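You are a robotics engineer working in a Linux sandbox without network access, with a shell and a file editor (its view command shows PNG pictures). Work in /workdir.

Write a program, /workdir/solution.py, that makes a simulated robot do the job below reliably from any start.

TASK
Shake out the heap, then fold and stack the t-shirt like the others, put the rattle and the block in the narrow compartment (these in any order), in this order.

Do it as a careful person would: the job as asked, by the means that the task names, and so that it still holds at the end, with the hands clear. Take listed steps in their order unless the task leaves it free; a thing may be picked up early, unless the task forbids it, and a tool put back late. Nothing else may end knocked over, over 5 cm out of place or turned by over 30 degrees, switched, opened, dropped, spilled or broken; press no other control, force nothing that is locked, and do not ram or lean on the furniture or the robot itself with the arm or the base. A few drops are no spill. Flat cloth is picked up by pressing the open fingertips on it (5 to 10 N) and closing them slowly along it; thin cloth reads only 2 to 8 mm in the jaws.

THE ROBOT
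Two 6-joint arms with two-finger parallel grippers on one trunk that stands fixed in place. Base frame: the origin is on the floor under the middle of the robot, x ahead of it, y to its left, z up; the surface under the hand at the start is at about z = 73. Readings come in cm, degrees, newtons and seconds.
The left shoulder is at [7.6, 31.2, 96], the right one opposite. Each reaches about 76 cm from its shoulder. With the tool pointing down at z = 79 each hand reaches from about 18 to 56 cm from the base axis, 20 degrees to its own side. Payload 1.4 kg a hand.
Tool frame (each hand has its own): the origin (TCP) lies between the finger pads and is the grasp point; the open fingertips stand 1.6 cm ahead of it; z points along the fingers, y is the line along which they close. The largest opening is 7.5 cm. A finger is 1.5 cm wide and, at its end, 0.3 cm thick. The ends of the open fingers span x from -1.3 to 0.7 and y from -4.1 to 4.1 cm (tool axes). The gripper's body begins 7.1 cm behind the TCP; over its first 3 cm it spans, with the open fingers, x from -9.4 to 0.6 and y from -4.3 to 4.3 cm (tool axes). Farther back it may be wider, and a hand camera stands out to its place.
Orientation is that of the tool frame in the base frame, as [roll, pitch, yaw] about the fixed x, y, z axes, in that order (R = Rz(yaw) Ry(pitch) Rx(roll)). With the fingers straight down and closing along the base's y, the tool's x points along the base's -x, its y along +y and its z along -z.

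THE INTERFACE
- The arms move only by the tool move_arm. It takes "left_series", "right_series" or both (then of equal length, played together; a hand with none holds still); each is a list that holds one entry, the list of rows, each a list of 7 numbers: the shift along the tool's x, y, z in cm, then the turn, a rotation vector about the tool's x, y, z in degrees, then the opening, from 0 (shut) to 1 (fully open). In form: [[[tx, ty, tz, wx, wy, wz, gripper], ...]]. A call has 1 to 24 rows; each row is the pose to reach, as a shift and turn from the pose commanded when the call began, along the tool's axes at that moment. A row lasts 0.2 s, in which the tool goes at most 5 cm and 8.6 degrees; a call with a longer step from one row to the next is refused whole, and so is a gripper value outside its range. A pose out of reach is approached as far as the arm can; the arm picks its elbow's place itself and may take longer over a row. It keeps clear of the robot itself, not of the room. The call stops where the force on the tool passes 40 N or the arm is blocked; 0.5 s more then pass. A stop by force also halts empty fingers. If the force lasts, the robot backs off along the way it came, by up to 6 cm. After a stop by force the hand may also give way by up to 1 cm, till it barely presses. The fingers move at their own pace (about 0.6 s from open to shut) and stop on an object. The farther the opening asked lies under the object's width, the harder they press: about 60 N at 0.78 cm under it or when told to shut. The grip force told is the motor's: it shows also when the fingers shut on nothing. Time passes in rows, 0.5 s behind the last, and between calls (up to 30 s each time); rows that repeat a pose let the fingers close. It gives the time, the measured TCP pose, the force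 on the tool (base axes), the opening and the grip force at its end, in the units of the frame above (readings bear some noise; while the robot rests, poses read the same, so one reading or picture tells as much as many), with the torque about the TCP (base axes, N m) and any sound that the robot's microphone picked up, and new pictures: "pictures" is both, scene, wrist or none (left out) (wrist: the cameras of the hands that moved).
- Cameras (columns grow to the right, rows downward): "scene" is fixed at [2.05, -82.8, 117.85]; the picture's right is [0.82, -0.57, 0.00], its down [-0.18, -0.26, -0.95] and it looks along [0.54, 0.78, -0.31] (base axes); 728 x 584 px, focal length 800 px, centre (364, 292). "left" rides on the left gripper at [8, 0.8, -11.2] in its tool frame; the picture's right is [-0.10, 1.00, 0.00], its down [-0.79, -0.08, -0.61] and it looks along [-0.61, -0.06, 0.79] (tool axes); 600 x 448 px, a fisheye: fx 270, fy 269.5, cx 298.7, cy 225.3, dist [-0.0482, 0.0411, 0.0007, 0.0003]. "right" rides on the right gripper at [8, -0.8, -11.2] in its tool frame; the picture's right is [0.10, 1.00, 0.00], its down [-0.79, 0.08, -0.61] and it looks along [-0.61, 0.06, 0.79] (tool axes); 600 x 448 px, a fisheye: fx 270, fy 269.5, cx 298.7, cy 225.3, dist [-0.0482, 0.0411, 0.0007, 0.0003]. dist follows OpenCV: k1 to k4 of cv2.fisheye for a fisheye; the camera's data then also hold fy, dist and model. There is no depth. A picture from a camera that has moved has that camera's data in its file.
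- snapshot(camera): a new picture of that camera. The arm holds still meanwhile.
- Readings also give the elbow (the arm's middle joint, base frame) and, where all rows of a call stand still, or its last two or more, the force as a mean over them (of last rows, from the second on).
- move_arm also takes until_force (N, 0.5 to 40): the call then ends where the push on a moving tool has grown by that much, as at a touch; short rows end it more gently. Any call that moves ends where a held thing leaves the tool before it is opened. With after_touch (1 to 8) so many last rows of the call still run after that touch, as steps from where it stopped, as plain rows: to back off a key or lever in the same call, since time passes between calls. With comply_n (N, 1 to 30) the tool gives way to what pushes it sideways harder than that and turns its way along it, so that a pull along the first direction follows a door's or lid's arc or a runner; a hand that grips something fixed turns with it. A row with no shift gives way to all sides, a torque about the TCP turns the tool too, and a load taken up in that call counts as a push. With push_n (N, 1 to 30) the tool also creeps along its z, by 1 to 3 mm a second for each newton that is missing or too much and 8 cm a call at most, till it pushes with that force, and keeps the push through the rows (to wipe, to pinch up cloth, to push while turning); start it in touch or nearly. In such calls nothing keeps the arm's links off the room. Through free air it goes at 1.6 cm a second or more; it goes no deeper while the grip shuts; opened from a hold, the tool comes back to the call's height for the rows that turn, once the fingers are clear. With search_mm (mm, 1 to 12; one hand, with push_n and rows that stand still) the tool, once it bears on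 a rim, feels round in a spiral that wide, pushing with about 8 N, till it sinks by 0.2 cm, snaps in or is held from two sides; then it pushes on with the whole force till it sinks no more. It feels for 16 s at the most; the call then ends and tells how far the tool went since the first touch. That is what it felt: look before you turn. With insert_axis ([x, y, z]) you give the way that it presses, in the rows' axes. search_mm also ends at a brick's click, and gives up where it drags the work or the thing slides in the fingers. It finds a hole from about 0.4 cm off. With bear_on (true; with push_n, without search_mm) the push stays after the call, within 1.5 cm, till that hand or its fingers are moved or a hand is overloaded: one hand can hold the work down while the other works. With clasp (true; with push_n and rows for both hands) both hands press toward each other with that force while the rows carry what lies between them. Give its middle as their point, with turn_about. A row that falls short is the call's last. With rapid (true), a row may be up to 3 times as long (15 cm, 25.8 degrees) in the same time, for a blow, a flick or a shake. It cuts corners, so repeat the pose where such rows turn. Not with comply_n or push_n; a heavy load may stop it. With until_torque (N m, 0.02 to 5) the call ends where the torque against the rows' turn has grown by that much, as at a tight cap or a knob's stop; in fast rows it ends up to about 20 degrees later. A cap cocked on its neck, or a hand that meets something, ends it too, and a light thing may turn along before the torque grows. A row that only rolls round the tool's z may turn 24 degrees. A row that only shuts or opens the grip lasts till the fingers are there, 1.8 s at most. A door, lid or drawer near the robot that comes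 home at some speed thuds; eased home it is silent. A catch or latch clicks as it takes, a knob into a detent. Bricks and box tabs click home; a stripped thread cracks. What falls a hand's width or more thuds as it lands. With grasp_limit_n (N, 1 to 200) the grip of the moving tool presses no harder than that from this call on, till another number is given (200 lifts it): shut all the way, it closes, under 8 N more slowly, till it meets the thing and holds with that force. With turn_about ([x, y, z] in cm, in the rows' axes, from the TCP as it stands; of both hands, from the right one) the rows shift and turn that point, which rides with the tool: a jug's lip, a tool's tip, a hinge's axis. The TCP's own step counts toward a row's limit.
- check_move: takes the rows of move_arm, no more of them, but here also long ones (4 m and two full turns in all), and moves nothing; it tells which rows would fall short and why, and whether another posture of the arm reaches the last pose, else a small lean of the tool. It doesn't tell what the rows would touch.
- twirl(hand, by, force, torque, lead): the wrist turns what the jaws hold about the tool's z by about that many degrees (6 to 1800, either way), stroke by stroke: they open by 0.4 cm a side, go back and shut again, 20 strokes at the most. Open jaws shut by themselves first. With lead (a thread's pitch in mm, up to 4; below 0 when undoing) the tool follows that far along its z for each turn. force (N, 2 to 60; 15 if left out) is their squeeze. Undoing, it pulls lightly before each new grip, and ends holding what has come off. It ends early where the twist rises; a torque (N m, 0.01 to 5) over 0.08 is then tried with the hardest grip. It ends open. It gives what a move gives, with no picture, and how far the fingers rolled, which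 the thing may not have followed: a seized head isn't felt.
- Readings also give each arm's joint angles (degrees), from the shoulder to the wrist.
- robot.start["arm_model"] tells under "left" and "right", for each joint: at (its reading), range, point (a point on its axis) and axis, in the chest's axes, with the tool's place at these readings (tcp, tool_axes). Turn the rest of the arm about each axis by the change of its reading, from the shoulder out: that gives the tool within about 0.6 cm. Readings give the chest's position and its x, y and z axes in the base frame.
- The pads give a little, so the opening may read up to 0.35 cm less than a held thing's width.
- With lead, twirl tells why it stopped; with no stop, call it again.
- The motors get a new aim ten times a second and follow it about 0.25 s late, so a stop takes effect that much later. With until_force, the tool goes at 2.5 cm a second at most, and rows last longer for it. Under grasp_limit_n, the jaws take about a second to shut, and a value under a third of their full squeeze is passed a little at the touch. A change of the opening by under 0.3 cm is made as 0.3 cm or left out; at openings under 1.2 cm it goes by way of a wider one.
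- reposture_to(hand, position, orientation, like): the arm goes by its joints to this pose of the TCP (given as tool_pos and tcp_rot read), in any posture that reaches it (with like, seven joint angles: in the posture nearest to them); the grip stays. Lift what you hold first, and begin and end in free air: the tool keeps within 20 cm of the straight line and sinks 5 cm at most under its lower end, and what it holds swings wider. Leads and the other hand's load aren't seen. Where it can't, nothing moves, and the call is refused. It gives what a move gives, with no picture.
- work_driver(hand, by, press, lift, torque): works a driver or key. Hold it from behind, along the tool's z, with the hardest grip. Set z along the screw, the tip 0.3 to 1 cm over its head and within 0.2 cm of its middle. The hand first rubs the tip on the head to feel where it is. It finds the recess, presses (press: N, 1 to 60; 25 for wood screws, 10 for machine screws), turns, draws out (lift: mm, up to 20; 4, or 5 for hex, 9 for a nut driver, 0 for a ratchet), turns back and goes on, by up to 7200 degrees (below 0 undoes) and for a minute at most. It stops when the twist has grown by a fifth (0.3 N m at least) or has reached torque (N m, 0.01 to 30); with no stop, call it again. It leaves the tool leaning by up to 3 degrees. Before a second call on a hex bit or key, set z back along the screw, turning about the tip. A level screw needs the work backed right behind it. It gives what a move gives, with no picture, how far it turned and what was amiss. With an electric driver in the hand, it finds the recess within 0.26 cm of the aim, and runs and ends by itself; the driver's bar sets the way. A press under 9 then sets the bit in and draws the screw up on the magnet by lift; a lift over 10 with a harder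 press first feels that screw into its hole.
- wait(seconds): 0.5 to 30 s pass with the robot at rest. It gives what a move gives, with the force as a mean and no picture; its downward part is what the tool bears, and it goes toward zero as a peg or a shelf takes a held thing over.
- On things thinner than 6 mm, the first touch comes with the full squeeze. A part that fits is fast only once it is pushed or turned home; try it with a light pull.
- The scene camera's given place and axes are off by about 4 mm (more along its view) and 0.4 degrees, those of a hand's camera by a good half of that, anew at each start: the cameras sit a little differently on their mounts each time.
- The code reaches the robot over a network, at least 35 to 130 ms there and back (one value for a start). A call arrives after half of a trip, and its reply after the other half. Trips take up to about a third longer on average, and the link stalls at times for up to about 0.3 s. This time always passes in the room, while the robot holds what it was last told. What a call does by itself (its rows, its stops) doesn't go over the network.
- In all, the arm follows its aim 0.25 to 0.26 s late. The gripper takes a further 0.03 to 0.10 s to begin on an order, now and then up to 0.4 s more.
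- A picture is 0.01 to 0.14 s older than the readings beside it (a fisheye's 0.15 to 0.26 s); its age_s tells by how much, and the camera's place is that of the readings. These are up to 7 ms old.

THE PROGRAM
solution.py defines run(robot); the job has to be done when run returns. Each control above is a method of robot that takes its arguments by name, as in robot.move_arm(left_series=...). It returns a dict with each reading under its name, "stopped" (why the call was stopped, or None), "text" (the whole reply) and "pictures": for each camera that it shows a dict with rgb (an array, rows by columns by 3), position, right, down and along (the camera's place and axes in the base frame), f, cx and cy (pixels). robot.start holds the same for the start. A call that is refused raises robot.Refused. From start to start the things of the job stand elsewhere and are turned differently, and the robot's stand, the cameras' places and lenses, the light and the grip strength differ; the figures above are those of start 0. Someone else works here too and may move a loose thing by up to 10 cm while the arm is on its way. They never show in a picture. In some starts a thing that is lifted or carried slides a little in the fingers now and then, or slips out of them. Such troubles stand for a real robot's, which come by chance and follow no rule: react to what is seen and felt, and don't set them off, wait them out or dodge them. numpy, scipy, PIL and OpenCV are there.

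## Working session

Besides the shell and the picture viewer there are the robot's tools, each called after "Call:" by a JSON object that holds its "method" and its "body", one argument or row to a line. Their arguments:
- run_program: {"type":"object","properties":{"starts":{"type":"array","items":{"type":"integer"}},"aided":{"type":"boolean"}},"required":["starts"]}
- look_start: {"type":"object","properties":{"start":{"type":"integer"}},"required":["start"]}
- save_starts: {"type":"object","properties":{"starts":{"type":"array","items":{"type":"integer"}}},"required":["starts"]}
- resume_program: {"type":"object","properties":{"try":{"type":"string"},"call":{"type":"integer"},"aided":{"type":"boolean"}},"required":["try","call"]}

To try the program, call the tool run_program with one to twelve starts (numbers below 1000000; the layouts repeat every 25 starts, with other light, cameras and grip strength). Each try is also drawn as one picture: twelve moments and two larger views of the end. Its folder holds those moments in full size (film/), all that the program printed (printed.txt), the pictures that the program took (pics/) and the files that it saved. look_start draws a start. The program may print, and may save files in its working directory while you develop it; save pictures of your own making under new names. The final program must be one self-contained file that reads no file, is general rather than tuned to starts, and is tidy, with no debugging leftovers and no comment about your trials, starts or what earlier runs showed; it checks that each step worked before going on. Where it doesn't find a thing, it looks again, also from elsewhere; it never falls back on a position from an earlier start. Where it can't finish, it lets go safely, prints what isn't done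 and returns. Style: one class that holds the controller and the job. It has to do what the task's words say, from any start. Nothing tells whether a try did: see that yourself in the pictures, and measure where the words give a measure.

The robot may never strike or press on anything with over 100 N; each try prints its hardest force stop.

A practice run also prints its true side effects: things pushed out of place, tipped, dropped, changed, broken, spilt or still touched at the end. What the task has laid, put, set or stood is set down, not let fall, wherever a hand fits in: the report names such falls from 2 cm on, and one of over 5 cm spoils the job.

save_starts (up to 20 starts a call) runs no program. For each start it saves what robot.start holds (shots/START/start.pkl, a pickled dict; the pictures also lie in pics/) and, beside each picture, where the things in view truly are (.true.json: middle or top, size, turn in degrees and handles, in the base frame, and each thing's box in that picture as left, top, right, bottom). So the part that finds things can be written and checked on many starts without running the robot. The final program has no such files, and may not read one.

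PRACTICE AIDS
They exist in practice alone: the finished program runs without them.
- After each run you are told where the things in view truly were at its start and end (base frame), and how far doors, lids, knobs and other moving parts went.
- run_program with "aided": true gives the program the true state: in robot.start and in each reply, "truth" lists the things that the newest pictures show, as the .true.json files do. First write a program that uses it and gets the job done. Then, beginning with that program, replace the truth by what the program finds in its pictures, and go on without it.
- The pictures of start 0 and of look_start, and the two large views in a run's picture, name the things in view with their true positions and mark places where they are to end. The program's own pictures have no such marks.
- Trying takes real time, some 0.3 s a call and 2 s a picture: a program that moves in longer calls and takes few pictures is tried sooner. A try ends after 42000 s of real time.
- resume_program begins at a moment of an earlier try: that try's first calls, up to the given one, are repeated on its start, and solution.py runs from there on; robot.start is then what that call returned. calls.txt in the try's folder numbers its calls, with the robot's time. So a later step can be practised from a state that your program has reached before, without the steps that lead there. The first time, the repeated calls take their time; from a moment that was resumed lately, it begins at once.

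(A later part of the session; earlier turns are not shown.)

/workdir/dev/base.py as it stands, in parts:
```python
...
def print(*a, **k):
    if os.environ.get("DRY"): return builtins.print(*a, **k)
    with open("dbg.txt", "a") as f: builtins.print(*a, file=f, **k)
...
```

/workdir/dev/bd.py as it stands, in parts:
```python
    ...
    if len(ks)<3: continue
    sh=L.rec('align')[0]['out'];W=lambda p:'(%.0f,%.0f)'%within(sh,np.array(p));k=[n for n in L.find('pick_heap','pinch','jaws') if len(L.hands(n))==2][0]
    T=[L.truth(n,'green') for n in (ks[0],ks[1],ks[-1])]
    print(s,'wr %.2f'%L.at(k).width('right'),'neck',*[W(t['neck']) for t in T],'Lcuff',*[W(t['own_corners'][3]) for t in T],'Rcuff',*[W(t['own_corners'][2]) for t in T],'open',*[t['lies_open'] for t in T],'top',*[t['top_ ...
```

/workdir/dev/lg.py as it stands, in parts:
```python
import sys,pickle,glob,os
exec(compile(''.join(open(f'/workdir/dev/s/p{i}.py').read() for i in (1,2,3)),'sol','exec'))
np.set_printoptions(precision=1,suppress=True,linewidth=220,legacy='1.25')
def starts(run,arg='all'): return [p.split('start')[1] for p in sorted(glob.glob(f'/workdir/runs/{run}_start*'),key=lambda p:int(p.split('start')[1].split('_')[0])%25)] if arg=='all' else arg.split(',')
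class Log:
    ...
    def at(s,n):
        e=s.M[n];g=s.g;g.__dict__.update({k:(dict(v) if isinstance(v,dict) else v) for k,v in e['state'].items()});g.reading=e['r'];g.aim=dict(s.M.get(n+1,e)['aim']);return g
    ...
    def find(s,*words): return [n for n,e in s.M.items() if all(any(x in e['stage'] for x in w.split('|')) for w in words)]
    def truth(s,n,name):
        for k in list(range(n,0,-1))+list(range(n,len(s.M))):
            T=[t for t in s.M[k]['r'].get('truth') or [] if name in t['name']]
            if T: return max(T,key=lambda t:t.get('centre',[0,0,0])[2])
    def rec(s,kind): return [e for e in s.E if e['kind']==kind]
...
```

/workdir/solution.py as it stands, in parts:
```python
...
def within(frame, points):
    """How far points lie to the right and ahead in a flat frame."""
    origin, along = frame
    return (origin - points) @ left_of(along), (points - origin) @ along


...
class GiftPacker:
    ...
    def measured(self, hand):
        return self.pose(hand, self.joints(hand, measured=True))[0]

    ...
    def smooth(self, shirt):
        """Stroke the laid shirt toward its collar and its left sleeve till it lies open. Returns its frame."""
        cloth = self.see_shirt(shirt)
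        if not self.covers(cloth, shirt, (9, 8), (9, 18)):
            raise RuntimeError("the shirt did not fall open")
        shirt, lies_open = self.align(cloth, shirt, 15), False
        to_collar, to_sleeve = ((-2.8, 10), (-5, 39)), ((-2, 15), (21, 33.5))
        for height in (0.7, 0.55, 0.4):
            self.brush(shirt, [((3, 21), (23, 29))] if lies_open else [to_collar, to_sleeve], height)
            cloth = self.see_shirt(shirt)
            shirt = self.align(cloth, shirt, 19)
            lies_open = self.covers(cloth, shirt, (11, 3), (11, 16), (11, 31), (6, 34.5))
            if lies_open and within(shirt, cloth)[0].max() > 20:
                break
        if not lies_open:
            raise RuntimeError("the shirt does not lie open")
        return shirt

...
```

View /tmp/v.png

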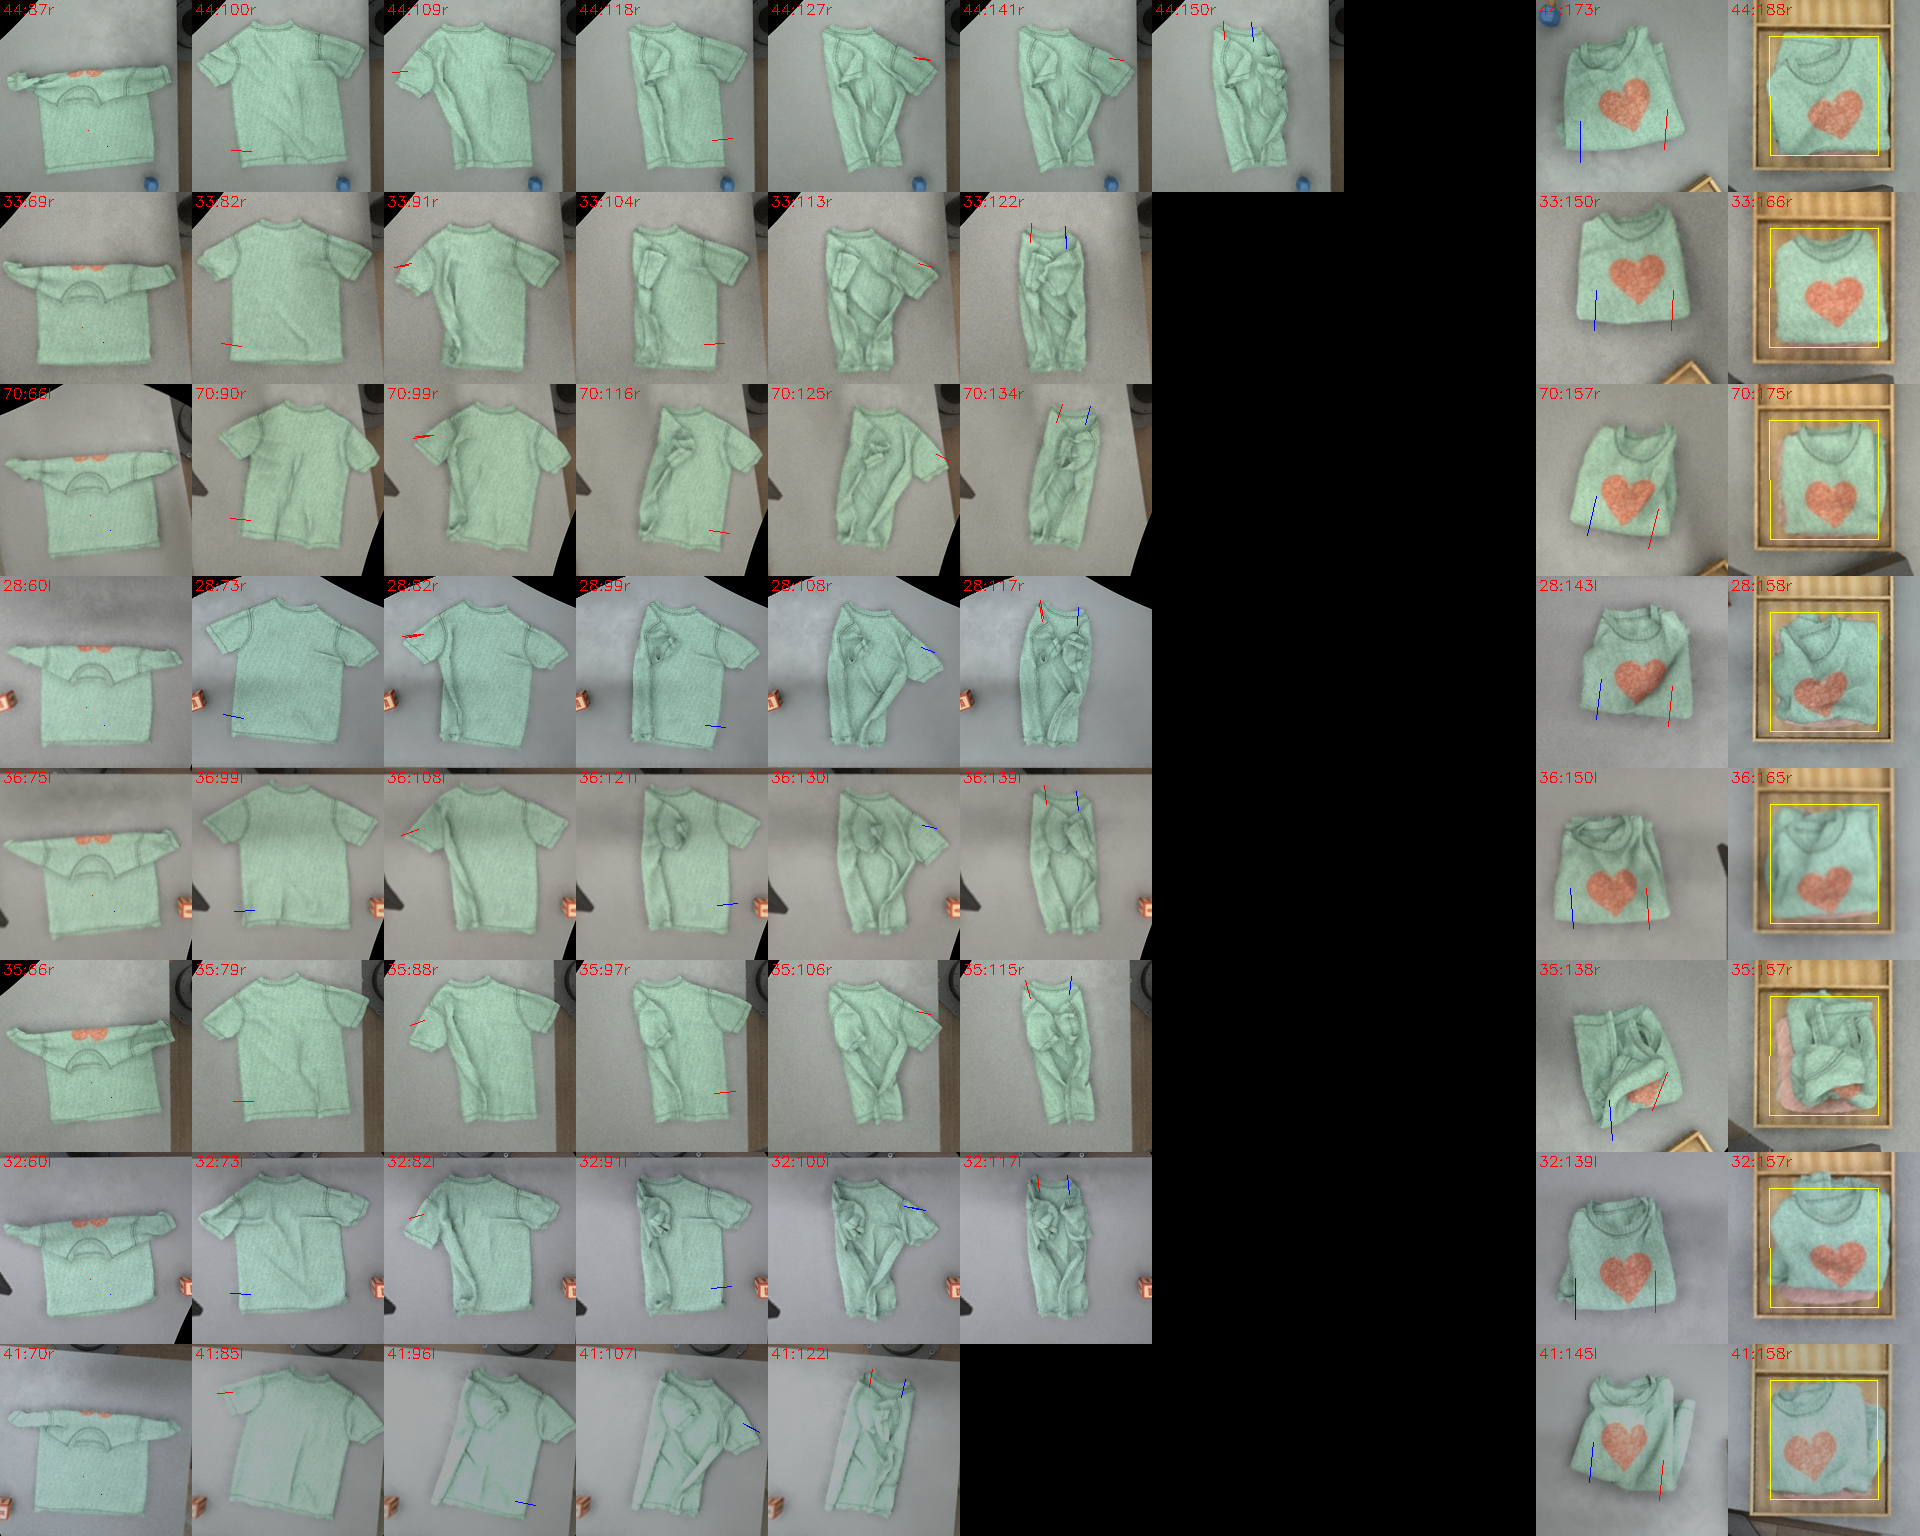

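```bash
cd /workdir/dev; ls ../runs | cut -d_ -f1 | uniq -c | tr '\n' ' '; echo; for r in 006 007 008 009 010 011 012 013 014 015 016 017 018 019; do d=$(ls -d ../runs/${r}_* | head -1); echo $r $(grep -o -E "def (flip|unflap|brush|flick|regrip|open_[a-z]*|[a-z_]*flap[a-z_]*|[a-z_]*hem[a-z_]*|[a-z_]*shoulder[a-z_]*|[a-z_]*hang[a-z_]*)" $d/solution.py | cut -c5- | tr '\n' ' '); done; cat > /tmp/q.py <<'E'
import sys;sys.path.insert(0,'/workdir/dev')
from lg import *
for s in starts('023'):
    L=Log('023',s);ks=L.find('brush','lower')
    if not ks: continue
    k=ks[0];sh=L.rec('align')[0]['out'];W=lambda p:'(%.0f,%.0f)'%within(sh,np.array(p));z=lambda n:L.at(n).measured('right')[2]-73
    T=[L.truth(n,'green') for n in (k,k+3,k+5)];w={}
    for n in L.M:
        st=L.M[n]['stage'][0];w[st]=w.get(st,0)+L.M[n]['wall']-L.M.get(n-1,{'wall':0})['wall']
    print(s,'felt %.2f F%.0f z1 %.2f z2 %.2f'%(z(k),L.M[k]['r']['right_force'][2],z(k+2),z(k+4)),'neck',*[W(t['neck']) for t in T],'Lcuff',*[W(t['own_corners'][3]) for t in T],'open',*[t['lies_open'] for t in T],'wall %.0f'%(sum(w.values())/60))
print({a:round(b/60) for a,b in w.items()})
E
python /tmp/q.py
```

```text
     12 016      12 017      12 018      12 019      12 020      12 021      12 022      12 023 
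006
007
008
009
010
011
012
013
014
015
016 open_by brush hem
017 open_by brush
018 open_by brush
019 open_by brush
26 felt 0.49 F4 z1 2.40 z2 1.69 neck (-1,12) (-3,31) (4,35) Lcuff (22,19) (15,14) (16,17) open 0.66 0.77 0.86 wall 90
28 felt 0.14 F5 z1 1.91 z2 1.73 neck (-1,15) (-3,34) (1,36) Lcuff (21,22) (16,19) (23,26) open 0.68 0.81 0.94 wall 82
32 felt 0.47 F3 z1 2.09 z2 2.01 neck (-2,14) (-4,33) (-0,35) Lcuff (20,20) (14,18) (21,27) open 0.66 0.8 0.91 wall 70
33 felt 0.50 F6 z1 2.17 z2 2.18 neck (-3,16) (-4,35) (-1,37) Lcuff (20,22) (13,18) (22,29) open 0.69 0.83 0.96 wall 80
59 felt -0.77 F2 z1 1.52 z2 0.74 neck (-4,14) (-3,35) (20,31) Lcuff (19,19) (10,17) (16,10) open 0.67 0.74 0.67 wall 56
35 felt 0.55 F7 z1 2.34 z2 2.32 neck (-3,13) (-4,36) (-1,37) Lcuff (19,18) (10,17) (21,29) open 0.66 0.78 0.95 wall 79
36 felt 0.56 F5 z1 2.58 z2 1.89 neck (-2,14) (-3,34) (-0,36) Lcuff (20,20) (13,16) (15,19) open 0.69 0.82 0.86 wall 81
13 felt 0.62 F6 z1 2.66 z2 2.44 neck (-4,15) (-4,35) (5,37) Lcuff (18,20) (11,17) (21,25) open 0.67 0.79 0.9 wall 98
41 felt 0.38 F9 z1 2.09 z2 2.14 neck (-1,17) (-3,33) (5,36) Lcuff (21,22) (15,18) (25,25) open 0.69 0.81 0.93 wall 69
44 felt 0.66 F6 z1 2.58 z2 2.25 neck (-5,17) (-4,37) (-2,37) Lcuff (18,20) (10,18) (20,28) open 0.67 0.8 0.92 wall 83
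70 felt 0.31 F6 z1 2.01 z2 1.77 neck (-4,16) (-7,28) (-3,25) Lcuff (19,21) (15,20) (19,26) open 0.68 0.79 0.79 wall 82
{'take_stock': 2, 'make_room': 4, 'pick_heap': 14, 'shake_out': 7, 'smooth': 16, 'fold': 20, 'bring_tray': 4, 'stack': 13, 'check_stack': 0, 'find_tray': 0, 'pack_toys': 3}ls: cannot access '../runs/006_*': No such file or directory
grep: /solution.py: No such file or directory
ls: cannot access '../runs/007_*': No such file or directory
grep: /solution.py: No such file or directory
ls: cannot access '../runs/008_*': No such file or directory
grep: /solution.py: No such file or directory
ls: cannot access '../runs/009_*': No such file or directory
grep: /solution.py: No such file or directory
ls: cannot access '../runs/010_*': No such file or directory
grep: /solution.py: No such file or directory
ls: cannot access '../runs/011_*': No such file or directory
grep: /solution.py: No such file or directory
ls: cannot access '../runs/012_*': No such file or directory
grep: /solution.py: No such file or directory
ls: cannot access '../runs/013_*': No such file or directory
grep: /solution.py: No such file or directory
ls: cannot access '../runs/014_*': No such file or directory
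grep: /solution.py: No such file or directory
ls: cannot access '../runs/015_*': No such file or directory
grep: /solution.py: No such file or directory
```

```bash
cd /workdir/dev; wc -l s/*.py; cat s/p3.py | sed -n 1,420p
```

```text
  559 s/p1.py
  264 s/p2.py
  674 s/p3.py
 1497 total
    # ---- Planning ----

    @staticmethod
    def spare_reach(hand, points, closing=None, limit=74.0):
        """How much farther or nearer points could lie: for carrying, or for a pinch that closes along a direction."""
        out = at(points - ROOT[hand], 0)
        if closing is not None:
            limit = 52 + 15.5 * np.minimum(np.abs((unit(out) * left_of(closing)).sum(-1)) + 0.2, 1)
        return np.min([limit - length(out), length(out) - 19, outside(points, *BEAM_OUTLINE) - 7], 0)

    def plan_tray(self, bundle):
        """Where the tray has to stand for both hands to reach its pile, and how strained that is."""
        shifts = np.stack(combinations(np.arange(-24, 45, 1.5), np.arange(-24, 49, 1.5), [0]), 1)
        tray = self.tray[0] + shifts, toward(max(azimuth(self.tray[1]), min(azimuth(bundle[1]) - 45, -10)))
        rim = corners(*tray, TRAY_SIZE)
        margins = [self.spare_reach(hand, spot(tray, -6.2 * SIDE[hand], PILE_IN_TRAY + ahead), limit=limit)
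                   for hand in HANDS for ahead, limit in ((11.5, 74.5), (-5, 72))]
        margins += [58 - length(spot(tray, TOY_IN_COMPARTMENT["rattle"], COMPARTMENT_IN_TRAY) - ROOT["right"]),
                    outside(spot(tray, 0, PILE_IN_TRAY), *BEAM_OUTLINE) - 14,
                    5 - outside(rim, *self.table, TABLE_SIZE).max(0), self.from_wall(rim).min(0),
                    outside(rim, *bundle, PILE_SIZE).min(0) - 2.5,
                    outside(corners(*bundle, PILE_SIZE)[:, None], *tray, TRAY_SIZE).min(0) - 2.5]
        cost = strain(margins) + 0.01 * length(shifts)
        return cost.min(), (tray[0][cost.argmin()], tray[1])

    def plan_shirt(self):
        """Where to lay the shirt: the middle of its hem and the direction of its collar."""
        right, ahead, angle = combinations(np.arange(-36, 25, 1.5), np.arange(-8, 7, 1.0), range(110, 261, 5))
        along = toward(angle)
        shirt = spot(self.table, right, ahead, 0) - 19 * along, along
        edge = spot(shirt, *SHIRT.T[..., None])
        margins = [1.5 - outside(edge, *self.table, TABLE_SIZE).max(0), self.from_wall(edge).min(0) - 2.5,
                   self.from_wall(spot(shirt, 0, -4)) - 2,
                   -outside(spot(shirt, 0, 39), *self.table, TABLE_SIZE),
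                   outside(edge, *BEAM_OUTLINE).min(0) - 3,
                   self.spare_reach("left", spot(shirt, 3, 6), limit=70),
                   self.spare_reach("right", spot(shirt, 16, 30), limit=71),
                   (220 - angle + azimuth(spot(shirt, -6, 18) - ROOT["right"])) / 4]
        for hand in HANDS:
            side = SIDE[hand]
            cuff = 23 * side - 1.6
            margins += [self.spare_reach(hand, spot(shirt, cuff, -1), limit=78),
                        self.from_wall(spot(shirt, cuff, -1)),
                        self.spare_reach(hand, spot(shirt, cuff, 25), limit=70),
                        self.spare_reach(hand, spot(shirt, 6 * side, 3.3), limit=70.5)]
            margins += [self.spare_reach(hand, spot(shirt, 6 * side, y), along) for y in (18, 36)]
            margins += [np.max([self.spare_reach(either, spot(shirt, x * side, y), left_of(along)) for either in HANDS], 0)
                        for x, y in ((21, 27), (14, 4.5))]
        moving_tray = np.minimum(strain([outside(edge, *self.tray, TRAY_SIZE).min(0) - 4]), 1)
        cost = strain(margins) + moving_tray + 0.004 * np.abs(angle - 180)
        best = np.argsort(cost)[:60]
        cost = cost[best] + [self.plan_tray((shirt[0][i] + 9.5 * along[i], along[i]))[0] for i in best]
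        return shirt[0][best[cost.argmin()]], along[best[cost.argmin()]]

    def plan_aside(self, shirt):
        """The nearest place along the table at which the tray leaves the fingers room around the shirt."""
        tray = self.tray[0] - np.outer([0, *range(5, 26)], left_of(self.table[1])), self.tray[1]
        gap = outside(spot(shirt, *SHIRT.T[..., None]), *tray, TRAY_SIZE).min(0)
        enough = (gap > 8) | (gap[0] > 5) | (outside(tray[0], *self.table, TABLE_SIZE) > -14) | (gap == gap[-1])
        return tray[0][enough.argmax()], tray[1]

    # ---- The shirt ----

    def lower(self, goals):
        """Come down on the table from above, till the fingertips press with a few newtons."""
        rows = {}
        for hand, (tip, _) in goals.items():
            out = at(tip - ROOT[hand], 0)
            beyond = min(2.7, 0.047 * length(out)) * (UP + 0.6 * unit(out))
            tips = at(tip, TABLE_Z + 0.2) + np.r_[np.outer([4, 1.8, 0.9, 0.4, 0], UP), -np.outer([0.25, 0.7, 1], beyond)]
            readings = self.room(hand, tips, np.array([self.pose(hand)[1]] * len(tips)))[0]
            rows[hand] = [(ROOT[hand] + tip, rot) for tip, rot in map(forward, readings)]
        self.send(rows)

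    def pinch_poses(self, grips, opening, lean):
        """Poses for grips, and their cost. A grip is (point of the inner fingertip, way inward, closing azimuth, slack)."""
        outward = {hand: -grip[1] * opening * JAWS / 2 for hand, grip in grips.items()}
        rots, cost = self.choose({hand: self.level(at(point, TABLE_Z + 0.2), closing, slack, lean, outward[hand])
                                  for hand, (point, _, closing, slack) in grips.items()})
        return {hand: (grips[hand][0] + rot[:, 1] * (rot[:, 1] @ outward[hand]), rot) for hand, rot in rots.items()}, cost

    def pinch(self, grips, opening, lean, least=0.14):
        """Pinch cloth, and again farther in where the jaws hold less than they should. Returns the hands' poses."""
        goals, cost = self.pinch_poses(grips, opening, lean)
        if cost > NO_ROOM:
            raise RuntimeError("the shirt is out of reach")
        self.opening.update(dict.fromkeys(grips, opening))
        self.reach({hand: (at(tip, TABLE_Z + 7.5), rot) for hand, (tip, rot) in goals.items()})
        empty = list(grips)
        for again in range(3):
            if again:
                self.jaws(empty, opening)
                goals.update({hand: (goals[hand][0] + 0.8 * grips[hand][1], goals[hand][1]) for hand in empty})
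                self.trace([{hand: (at(goals[hand][0], TABLE_Z + 5), goals[hand][1]) for hand in empty}])
            self.lower({hand: goals[hand] for hand in empty})
            self.jaws(empty, 0.0)
            empty = [hand for hand in grips if self.width(hand) < least - 0.03 * again]
            if not empty:
                return {hand: (at(tip, TABLE_Z + 0.5), rot) for hand, (tip, rot) in goals.items()}
        raise RuntimeError("the cloth could not be pinched")

    def shake(self, hands, swing):
        self.send({hand: [(self.aim[hand][0] + k * swing, self.aim[hand][1]) for k in (1, -1, 1, -1, 0)]
                   for hand in hands}, rapid=True)

    def release(self, ways, opening):
        """Open the jaws and draw each hand out of the cloth, along its way as far as it can, and then up."""
        self.jaws(ways, opening)
        try:
            self.trace([{hand: (self.pose(hand)[0] + way + unit(way) * more + rise * UP, self.pose(hand)[1])
                         for hand, way in ways.items()} for more, rise in ((0, 0.8), (2, 3.5), (2, 10))], 3)
        except RuntimeError:
            self.shift(ways, 10 * UP - sum(ways.values()) / len(ways))
        self.shake_off(ways)

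    def shake_off(self, hands):
        """Make sure that no cloth clings to the raised fingers."""
        for _ in range(4):
            self.jaws(hands, 0.0)
            hands = [hand for hand in hands if self.width(hand) > 0.05]
            if not hands:
                return
            self.jaws(hands, 0.75)
            self.shake(hands, 6 * UP)
        raise RuntimeError("the cloth clings to a finger")

    def turn_over(self, held, targets, height, tilt):
        """Carry pinched cloth in an arc to its targets, or else back. Returns the direction in which it went."""
        way = unit(at(sum(targets[hand] - held[hand][0] for hand in held), 0))
        try:
            self.trace([{hand: (tip + (targets[hand] - tip) * (1 - np.cos(t)) / 2 + height * np.sin(t) * UP,
                                about(left_of(way) * tilt * t / np.pi) @ rot) for hand, (tip, rot) in held.items()}
                        for t in np.linspace(0, np.pi, 9)[1:]], 2.8)
        except RuntimeError:
            self.trace([{hand: (tip + rise * UP, rot) for hand, (tip, rot) in held.items()} for rise in (4, 1)], 2.8)
            raise
        return way

    def heap_grips(self):
        """Grips on the two tips that stick out farthest from the heap toward either hand."""
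        cloth = self.see_cloth(ring(at(self.heap, 75), 16), 74)
        angles = np.arange(-60, 61, 2)
        ways = toward(azimuth(self.table[1]) + 108 + angles)
        way = ways[np.argmax(np.ptp(cloth @ ways.T, axis=0) - (angles / 35) ** 2)]
        left, right = farthest(cloth, way), farthest(cloth, -way)
        way = unit(left - right)
        cuff = cloth[length(cloth - left - 1.7 * left_of(way)) < 3].mean(0) - 0.5 * way
        inward = -toward(azimuth(way) + 22)
        return {"left": (cuff, inward, azimuth(inward), 90),
                "right": (right + 1.55 * way - 0.45 * left_of(way), 0 * way, azimuth(way) + 80, 45)}

    def pick_heap(self):
        """Take the heap by both sleeves, after passing the left one over if the left hand can't reach it."""
        for _ in range(3):
            grips = self.heap_grips()
            cuff, inward, _, _ = grips["left"]
            if length(cuff - ROOT["left"]) < 65:
                break
            tip, rot = self.pinch({"right": grips["left"]}, 0.45, 10)["right"]
            pull = unit(unit(at(ROOT["left"] - cuff, 0)) - 0.5 * inward) * (length(cuff - ROOT["left"]) - 59)
            self.trace([{"right": (tip + pull * t + 1.2 * UP, rot)} for t in (0.2, 1)], 2.5)
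            self.release({"right": 1.5 * unit(pull)}, 0.4)
            self.heap = self.heap + pull / 2
        held = self.pinch(grips, 0.55, 15, 0.17)
        self.heap = None
        return held

    def pick_sleeves(self, shirt):
        """Take a badly laid shirt by its outermost ends, to shake it out once more."""
        cloth, grips = self.see_shirt(shirt), {}
        for hand in HANDS:
            out = spot((0, shirt[1]), 0.97 * SIDE[hand], 0.26, 0)
            grips[hand] = cloth[length(cloth - farthest(cloth, out)) < 3.7].mean(0), -out, azimuth(out), 90
        return self.pinch(grips, 0.55, 15)

    def shake_out(self, held, shirt):
        """Hold the shirt up by its sleeves, shake it, and lay it down from the hem to the shoulders."""
        span, middle = held["left"][0] - held["right"][0], (held["left"][0] + held["right"][0]) / 2
        across = -left_of(shirt[1])
        swivel = wrap(azimuth(across) - azimuth(span))
        rots = {hand: tool(azimuth(rot[:, 1]) - 98 + swivel, 10) for hand, (_, rot) in held.items()}

        def station(half, ahead, z, *more):
            tips = {hand: self.within_reach(hand, spot(shirt, half * SIDE[hand] - 1.6, ahead, z)) for hand in HANDS}
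            best, _ = self.choose({hand: self.bent(hand, [tips[hand] + shift for shift in (0, *more)], rots[hand], across)
                                   for hand in HANDS})
            return {hand: (tips[hand], best[hand]) for hand in HANDS}

        rise = [{hand: (at(middle + (spot(shirt, 0, 21) - middle) * t, z)
                        + SIDE[hand] * max(half, length(span) / 2) * toward(azimuth(span) + swivel * t),
                        turn("z", swivel * t) @ held[hand][1]) for hand in HANDS}
                for t, z, half in ((0, 84, 0), (0.3, 97, 13.5), (0.7, 105, 16))]
        self.trace(rise + [station(max(19, length(span) / 2), 21, 109), station(23, 21, 109, 4 * shirt[1], -4 * shirt[1])])
        half = length(self.measured("left") - self.measured("right")) / 2
        self.shake(HANDS, 4 * shirt[1])
        self.trace([station(half, *place) for place in ((-3, 101), (1.5, 90.7), (15.5, 77), (24.5, 74))], 3.5)
        if min(map(self.width, HANDS)) < 0.05:
            raise RuntimeError("a sleeve slipped out of the fingers")
        self.release({hand: 0.3 * SIDE[hand] * across for hand in HANDS}, 0.5)

    def see_shirt(self, shirt, z=73.5):
        return self.see_cloth(spot(shirt, *SHIRT.T), z)

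    @staticmethod
    def align(cloth, shirt, body):
        """The shirt's frame, corrected by its hem and by the first cm of its sides."""
        for _ in range(2):
            x, y = within(shirt, cloth)
            hem = np.percentile(y[np.abs(x - np.median(x)) < 8], 0.7)
            levels = [level for level in range(3, body) if np.any(np.abs(y - hem - level) < 0.5)]
            middles = [np.percentile(x[np.abs(y - hem - level) < 0.5], [0, 100]).mean() for level in levels]
            slope = np.clip(np.polyfit(levels, middles, 1)[0], -0.12, 0.12)
            offset = np.median(middles - slope * np.array(levels))
            shirt = spot(shirt, offset, hem, 0), unit(shirt[1] - left_of(shirt[1]) * slope)
        return shirt

    def brush(self, shirt, strokes, height):
        """Hold the shirt down near its hem with the left hand, and sweep its flaps open with the right, just above it."""
        yaw, lean = combinations(range(-120, 121, 10), range(18, 47, 4))
        cost = 0.3 * np.abs(yaw) + np.abs(lean - 42)
        points = {hand: spot(shirt, *place, TABLE_Z + 0.5) for hand, place in zip(HANDS, ((3, 5.5), strokes[0][0]))}
        rots, _ = self.choose({hand: ([point, point + 6 * UP], tool(azimuth(shirt[1]) + 100 * SIDE[hand] + yaw, lean), cost)
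                               for hand, point in points.items()})

        def through(*places):
            return [{"right": (spot(shirt, *place, z), rots["right"])} for place, z in places]

        self.opening = dict.fromkeys(HANDS, 0.0)
        self.reach({hand: (points[hand] + 6 * UP, rots[hand]) for hand in HANDS})
        self.lower({hand: (points[hand], rots[hand]) for hand in HANDS})
        level = self.measured("right")[2] + height
        self.shift(["right"], 4 * UP)
        for start, end in strokes:
            self.trace(through((start, level + 5), (start, level + 0.8)), 3.5)
            droop = level + 1.1 - self.measured("right")[2]
            with suppress(RuntimeError):
                self.trace(through((start, level + droop), (end, level + droop), (end, level + 6)), 2.5)
        self.trace(through((strokes[-1][1], level + 7), ((-8, 27), level + 7)))
        self.shift(["left"], 9 * UP)

    @staticmethod
    def covers(cloth, shirt, *places):
        """Whether there is cloth at these places of the shirt's frame, and at their mirror images."""
        return all(length(cloth - spot(shirt, side * right, ahead)).min() < 0.5 for side in (1, -1) for right, ahead in places)

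    def smooth(self, shirt):
        """Stroke the laid shirt toward its collar and its left sleeve till it lies open. Returns its frame."""
        cloth = self.see_shirt(shirt)
        if not self.covers(cloth, shirt, (9, 8), (9, 18)):
            raise RuntimeError("the shirt did not fall open")
        shirt, lies_open = self.align(cloth, shirt, 15), False
        to_collar, to_sleeve = ((-2.8, 10), (-5, 39)), ((-2, 15), (21, 33.5))
        for height in (0.7, 0.55, 0.4):
            self.brush(shirt, [((3, 21), (23, 29))] if lies_open else [to_collar, to_sleeve], height)
            cloth = self.see_shirt(shirt)
            shirt = self.align(cloth, shirt, 19)
            lies_open = self.covers(cloth, shirt, (11, 3), (11, 16), (11, 31), (6, 34.5))
            if lies_open and within(shirt, cloth)[0].max() > 20:
                break
        if not lies_open:
            raise RuntimeError("the shirt does not lie open")
        return shirt

    def spread(self, shirt):
        """Shake the shirt out and lay it flat. Returns its frame."""
        self.shake_out(self.pick_sleeves(shirt) if self.heap is None else self.pick_heap(), shirt)
        return self.smooth(shirt)

    def fold_edge(self, point, inward, target, opening, height):
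        """Fold an edge of the shirt over, with the hand that gets at it best."""
        grip = point, inward, azimuth(inward), 30
        hand = min(HANDS, key=lambda hand: self.pinch_poses({hand: grip}, opening, 10)[1] + abs(length(target - ROOT[hand]) - 40))
        way = self.turn_over(self.pinch({hand: grip}, opening, 10), {hand: target}, height, 48)
        self.release({hand: way * (1 + height / 6)}, 0.3)

    def fold_hem(self, shirt, cloth, side, level, target):
        out = -side * left_of(shirt[1])
        point = farthest(cloth[np.abs(within(shirt, cloth)[1] - level) < 0.7], out) - 3.2 * out
        self.fold_edge(point, -out, spot(shirt, target, level, 74.6), 0.7, 4)

    def fold_side(self, shirt, cloth, side):
        """Fold one side in along a line that is measured from its edge: first the hem, then the sleeve."""
        x, y = within(shirt, cloth)
        hem, waist = (np.max(side * x[np.abs(y - level) < 1], initial=0) for level in (5, 15))
        line = waist - 5.4 if waist > 12 else 8.9
        if hem > 11:
            self.fold_hem(shirt, cloth, side, 5, side * (hem - self.flap))
            cloth = self.see_shirt(shirt)
        out = spot((0, shirt[1]), 0.97 * side, -0.26, 0)
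        point = farthest(cloth[np.abs(within(shirt, cloth)[1] - 27) < 2], out, 2) - 2.6 * out
        x, y = within(shirt, point)
        self.fold_edge(point, -out, spot(shirt, 2 * line * side - x, y + 1, 75.5 + 0.3 * side), 0.5, 0.7 * (abs(x) - 8))

    def fold_sides(self, shirt):
        """Fold in both sides, and whatever sticks out again, till a straight strip is left. Returns its points."""
        folded = []
        for _ in range(8):
            cloth = self.see_shirt(shirt, 73.8)
            x, y = within(shirt, cloth)
            if np.ptp(y) < 31 or abs(y.min()) > 6:
                raise RuntimeError("the shirt is crumpled")
            chest = x[np.abs(y - 26) < 3]
            sleeves = [side for side in (-1, 1) if np.max(side * chest) > 14]
            if sleeves:
                self.fold_side(shirt, cloth, sleeves[0])
                continue
            middle = chest.mean()
            widths = {side: np.percentile(side * (x[y < 13] - middle), 99.7) for side in (1, -1)}
            if sum(widths.values()) < max(17.5, np.ptp(chest)) + 1 + 0.6 * len(folded):
                return cloth
            side = max(widths, key=lambda side: widths[side] - 0.8 * folded.count(side))
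            folded.append(side)
            level = max(y.min() + 4.5, y[(y < 13) & (side * (x - middle) > min(8.3, widths[side] - 1))].mean())
            self.fold_hem(shirt, cloth, side, level, middle + 4.3 * side)
        raise RuntimeError("the shirt's sides stick out")

    @staticmethod
    def axis(cloth, along):
        """The frame at the rear end of an oblong of cloth, and its length."""
        for _ in range(2):
            y = cloth @ along
            rear, front = cloth[y < y.min() + 7.5].mean(0), cloth[y > y.max() - 7.5].mean(0)
            along = unit(front - rear)
        y = (cloth - rear) @ along
        return (rear + along * y.min(), along), np.ptp(y)

    def pinch_end(self, cloth, frame, inset, opening):
        """Pinch both corners at the rear end of an oblong; its left corner goes to the hand on that side."""
        x, y = within(frame, cloth)
        sides = np.percentile(x[np.abs(y - 4.5) < 0.5], [0, 100]) + [2.5, -2.5]
        points = [spot(frame, side, y[np.abs(x - side) < 0.5].min() + inset) for side in sides]
        points.sort(key=lambda point: -point[1])
        grips = {hand: (point, frame[1], azimuth(frame[1]), 30) for hand, point in zip(HANDS, points)}
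        return self.pinch(grips, opening, 33, 0.19)

    def fold(self, shirt):
        """Fold the sides in and lay the shoulders over onto the hem, so that the collar shows. Returns the bundle's frame."""
        cloth = self.fold_sides(shirt)
        top, size = self.axis(cloth, -shirt[1])
        held = self.pinch_end(cloth, top, 3.8, 0.65)
        targets = {hand: spot(top, 1.03 * within(top, tip)[0], size - 4.3, 75.3) for hand, (tip, _) in held.items()}
        way = self.turn_over(held, targets, 11, 0)
        self.release(dict.fromkeys(HANDS, 4 * way), 0.4)
        return spot(top, 0, size - PILE_SIZE[0] / 2), top[1]

    def see_bundle(self, bundle, z):
        return self.see_cloth(at(corners(*bundle, PILE_SIZE + 6), z), z)

    def stack(self, bundle, pile):
        """Lift the bundle by the corners of its fold and lay it on the pile, collar first."""
        cloth = self.see_bundle(bundle, 74.5)
        fold, size = self.axis(cloth, bundle[1])
        if abs(size - PILE_SIZE[0]) > 6 or outside(cloth, *self.tray, TRAY_SIZE).min() < -2:
            raise RuntimeError("no folded shirt lies beside the tray")
        held = self.pinch_end(cloth, fold, 4.4, 0.9)
        hang, across = size - 4.6, left_of(pile[1])
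        sides = {hand: within(fold, self.measured(hand))[0] for hand in HANDS}
        swivel = wrap(azimuth(pile[1]) - azimuth(fold[1]))
        lift = [{hand: (tip + fold[1] * hang * ahead + rise * UP, rot) for hand, (tip, rot) in held.items()}
                for ahead, rise in ((0.07, 0.42 * hang), (0.34, 0.82 * hang), (0.8, hang), (0.5, hang + 9.5))]
        lay = [{hand: self.within_reach(hand, spot(pile, sides[hand], size / 2 + 1.2 - hang * np.cos(t) + np.sin(t) ** 2,
                                                   79 + 0.93 * hang * np.sin(t))) for hand in HANDS}
               for t in np.radians([85, 70, 50, 30, 15, 0])]
        rots, _ = self.choose({hand: self.bent(hand, [lay[-1][hand], lay[-3][hand]], turn("z", swivel) @ held[hand][1], across)
                               for hand in HANDS})
        start, end = spot(fold, 0, 1.2 + 0.5 * hang), spot(pile, 0, size / 2 + 2)
        carry = [{hand: (spot((start + (end - start) * t, toward(azimuth(fold[1]) + swivel * t)), sides[hand], 0, 83 + hang - t),
                         about(t * rotation_vector(rots[hand] @ rot.T)) @ rot) for hand, (_, rot) in held.items()}
                 for t in (0.33, 0.67, 1)]
        self.trace(lift + carry, 3)
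        self.trace([{hand: (tips[hand], rots[hand]) for hand in HANDS} for tips in lay], 2.5)
        self.settle(lay[-1])
        self.release({hand: 0.6 * SIDE[hand] * across - 2.5 * pile[1] for hand in HANDS}, 0.45)
        self.stacked = True

    def check_stack(self, pile):
        edges = np.percentile(within(pile, self.see_bundle(pile, PILE_Z + 1.6)), [0.3, 99.7], axis=1)
        if np.abs(edges - np.outer([-0.5, 0.5], PILE_SIZE[::-1])).max() > 2.5:
            raise RuntimeError("the shirt's edges are off those of the pile")

    # ---- The tray ----

    def find_tray(self):
        """Look at the tray afresh. Returns the view of it."""
        view = self.view_of(at(corners(*self.tray, TRAY_SIZE + 6), RIM_Z), ["right"])
        tray = self.see_tray([view]) or self.see_tray(self.survey())
        if tray is None:
            raise RuntimeError("the tray is not in view")
        self.tray = tray[0], tray[1] * np.sign(tray[1] @ self.tray[1])
        return view

    def clear_of_beam(self, tray, leeway):
        """A place within leeway of the given one at which the stack stays best clear of the robot's beam."""
        radius, angle = combinations(np.linspace(0, leeway, 8), range(0, 360, 15))
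        moved = tray[0] + radius[:, None] * toward(angle), tray[1]
        stack = spot(moved, *np.array(combinations((-9, -4, 0, 4, 9), (-14.5, -10, -5, 0, 5)))[..., None])
        cost = (radius + 4 * np.maximum(1.5 - outside(stack, *BEAM_OUTLINE), 0).sum(0)
                + 20 * np.maximum(1.2 - self.from_wall(corners(*moved, TRAY_SIZE)).min(0), 0))
        return moved[0][cost.argmin()], tray[1]

    def tray_path(self, start, goal):
        shift, swivel = goal[0] - start[0], wrap(azimuth(goal[1]) - azimuth(start[1]))
        return [self.clear_of_beam((start[0] + shift * t, toward(azimuth(start[1]) + swivel * t)),
                                   length(shift) * t * (1 - t) * 1.5) for t in np.linspace(0, 1, 6)]

    def slide_tray(self, goal):
        """Slide the tray by a side of its rim."""
        shift, swivel = goal[0] - self.tray[0], wrap(azimuth(goal[1]) - azimuth(self.tray[1]))
        path, options = self.tray_path(self.tray, goal), []
        for right, ahead in ((-12.1, 13.5), (12.1, 13.5), (-12.1, 4), (12.1, 4), (-12.1, -7), (12.1, -7)):
            tips = [spot(tray, right, ahead, 74.3) for tray in path]
            points, rots, cost = self.level(tips[0], azimuth(self.tray[1]) + 90, 0, 10)
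            cost = cost + self.crowding("right", [tips[-1], tips[-1] + 7 * UP], turn("z", swivel) @ rots)
            rots, cost = self.choose({"right": (points, rots, cost)})
            lever = abs((tips[0] - self.tray[0]) @ left_of(unit(shift)))
            cost += lever + (ahead < 9) * (15 + 100 * self.stacked) + 10 * (right > 0)
            if self.heap is not None:
                cost += 30 * max(0, 17 - length(tips[0] - self.heap))
            options.append((cost, tips, rots["right"]))
        cost, tips, rot = min(options, key=lambda option: option[0])
```

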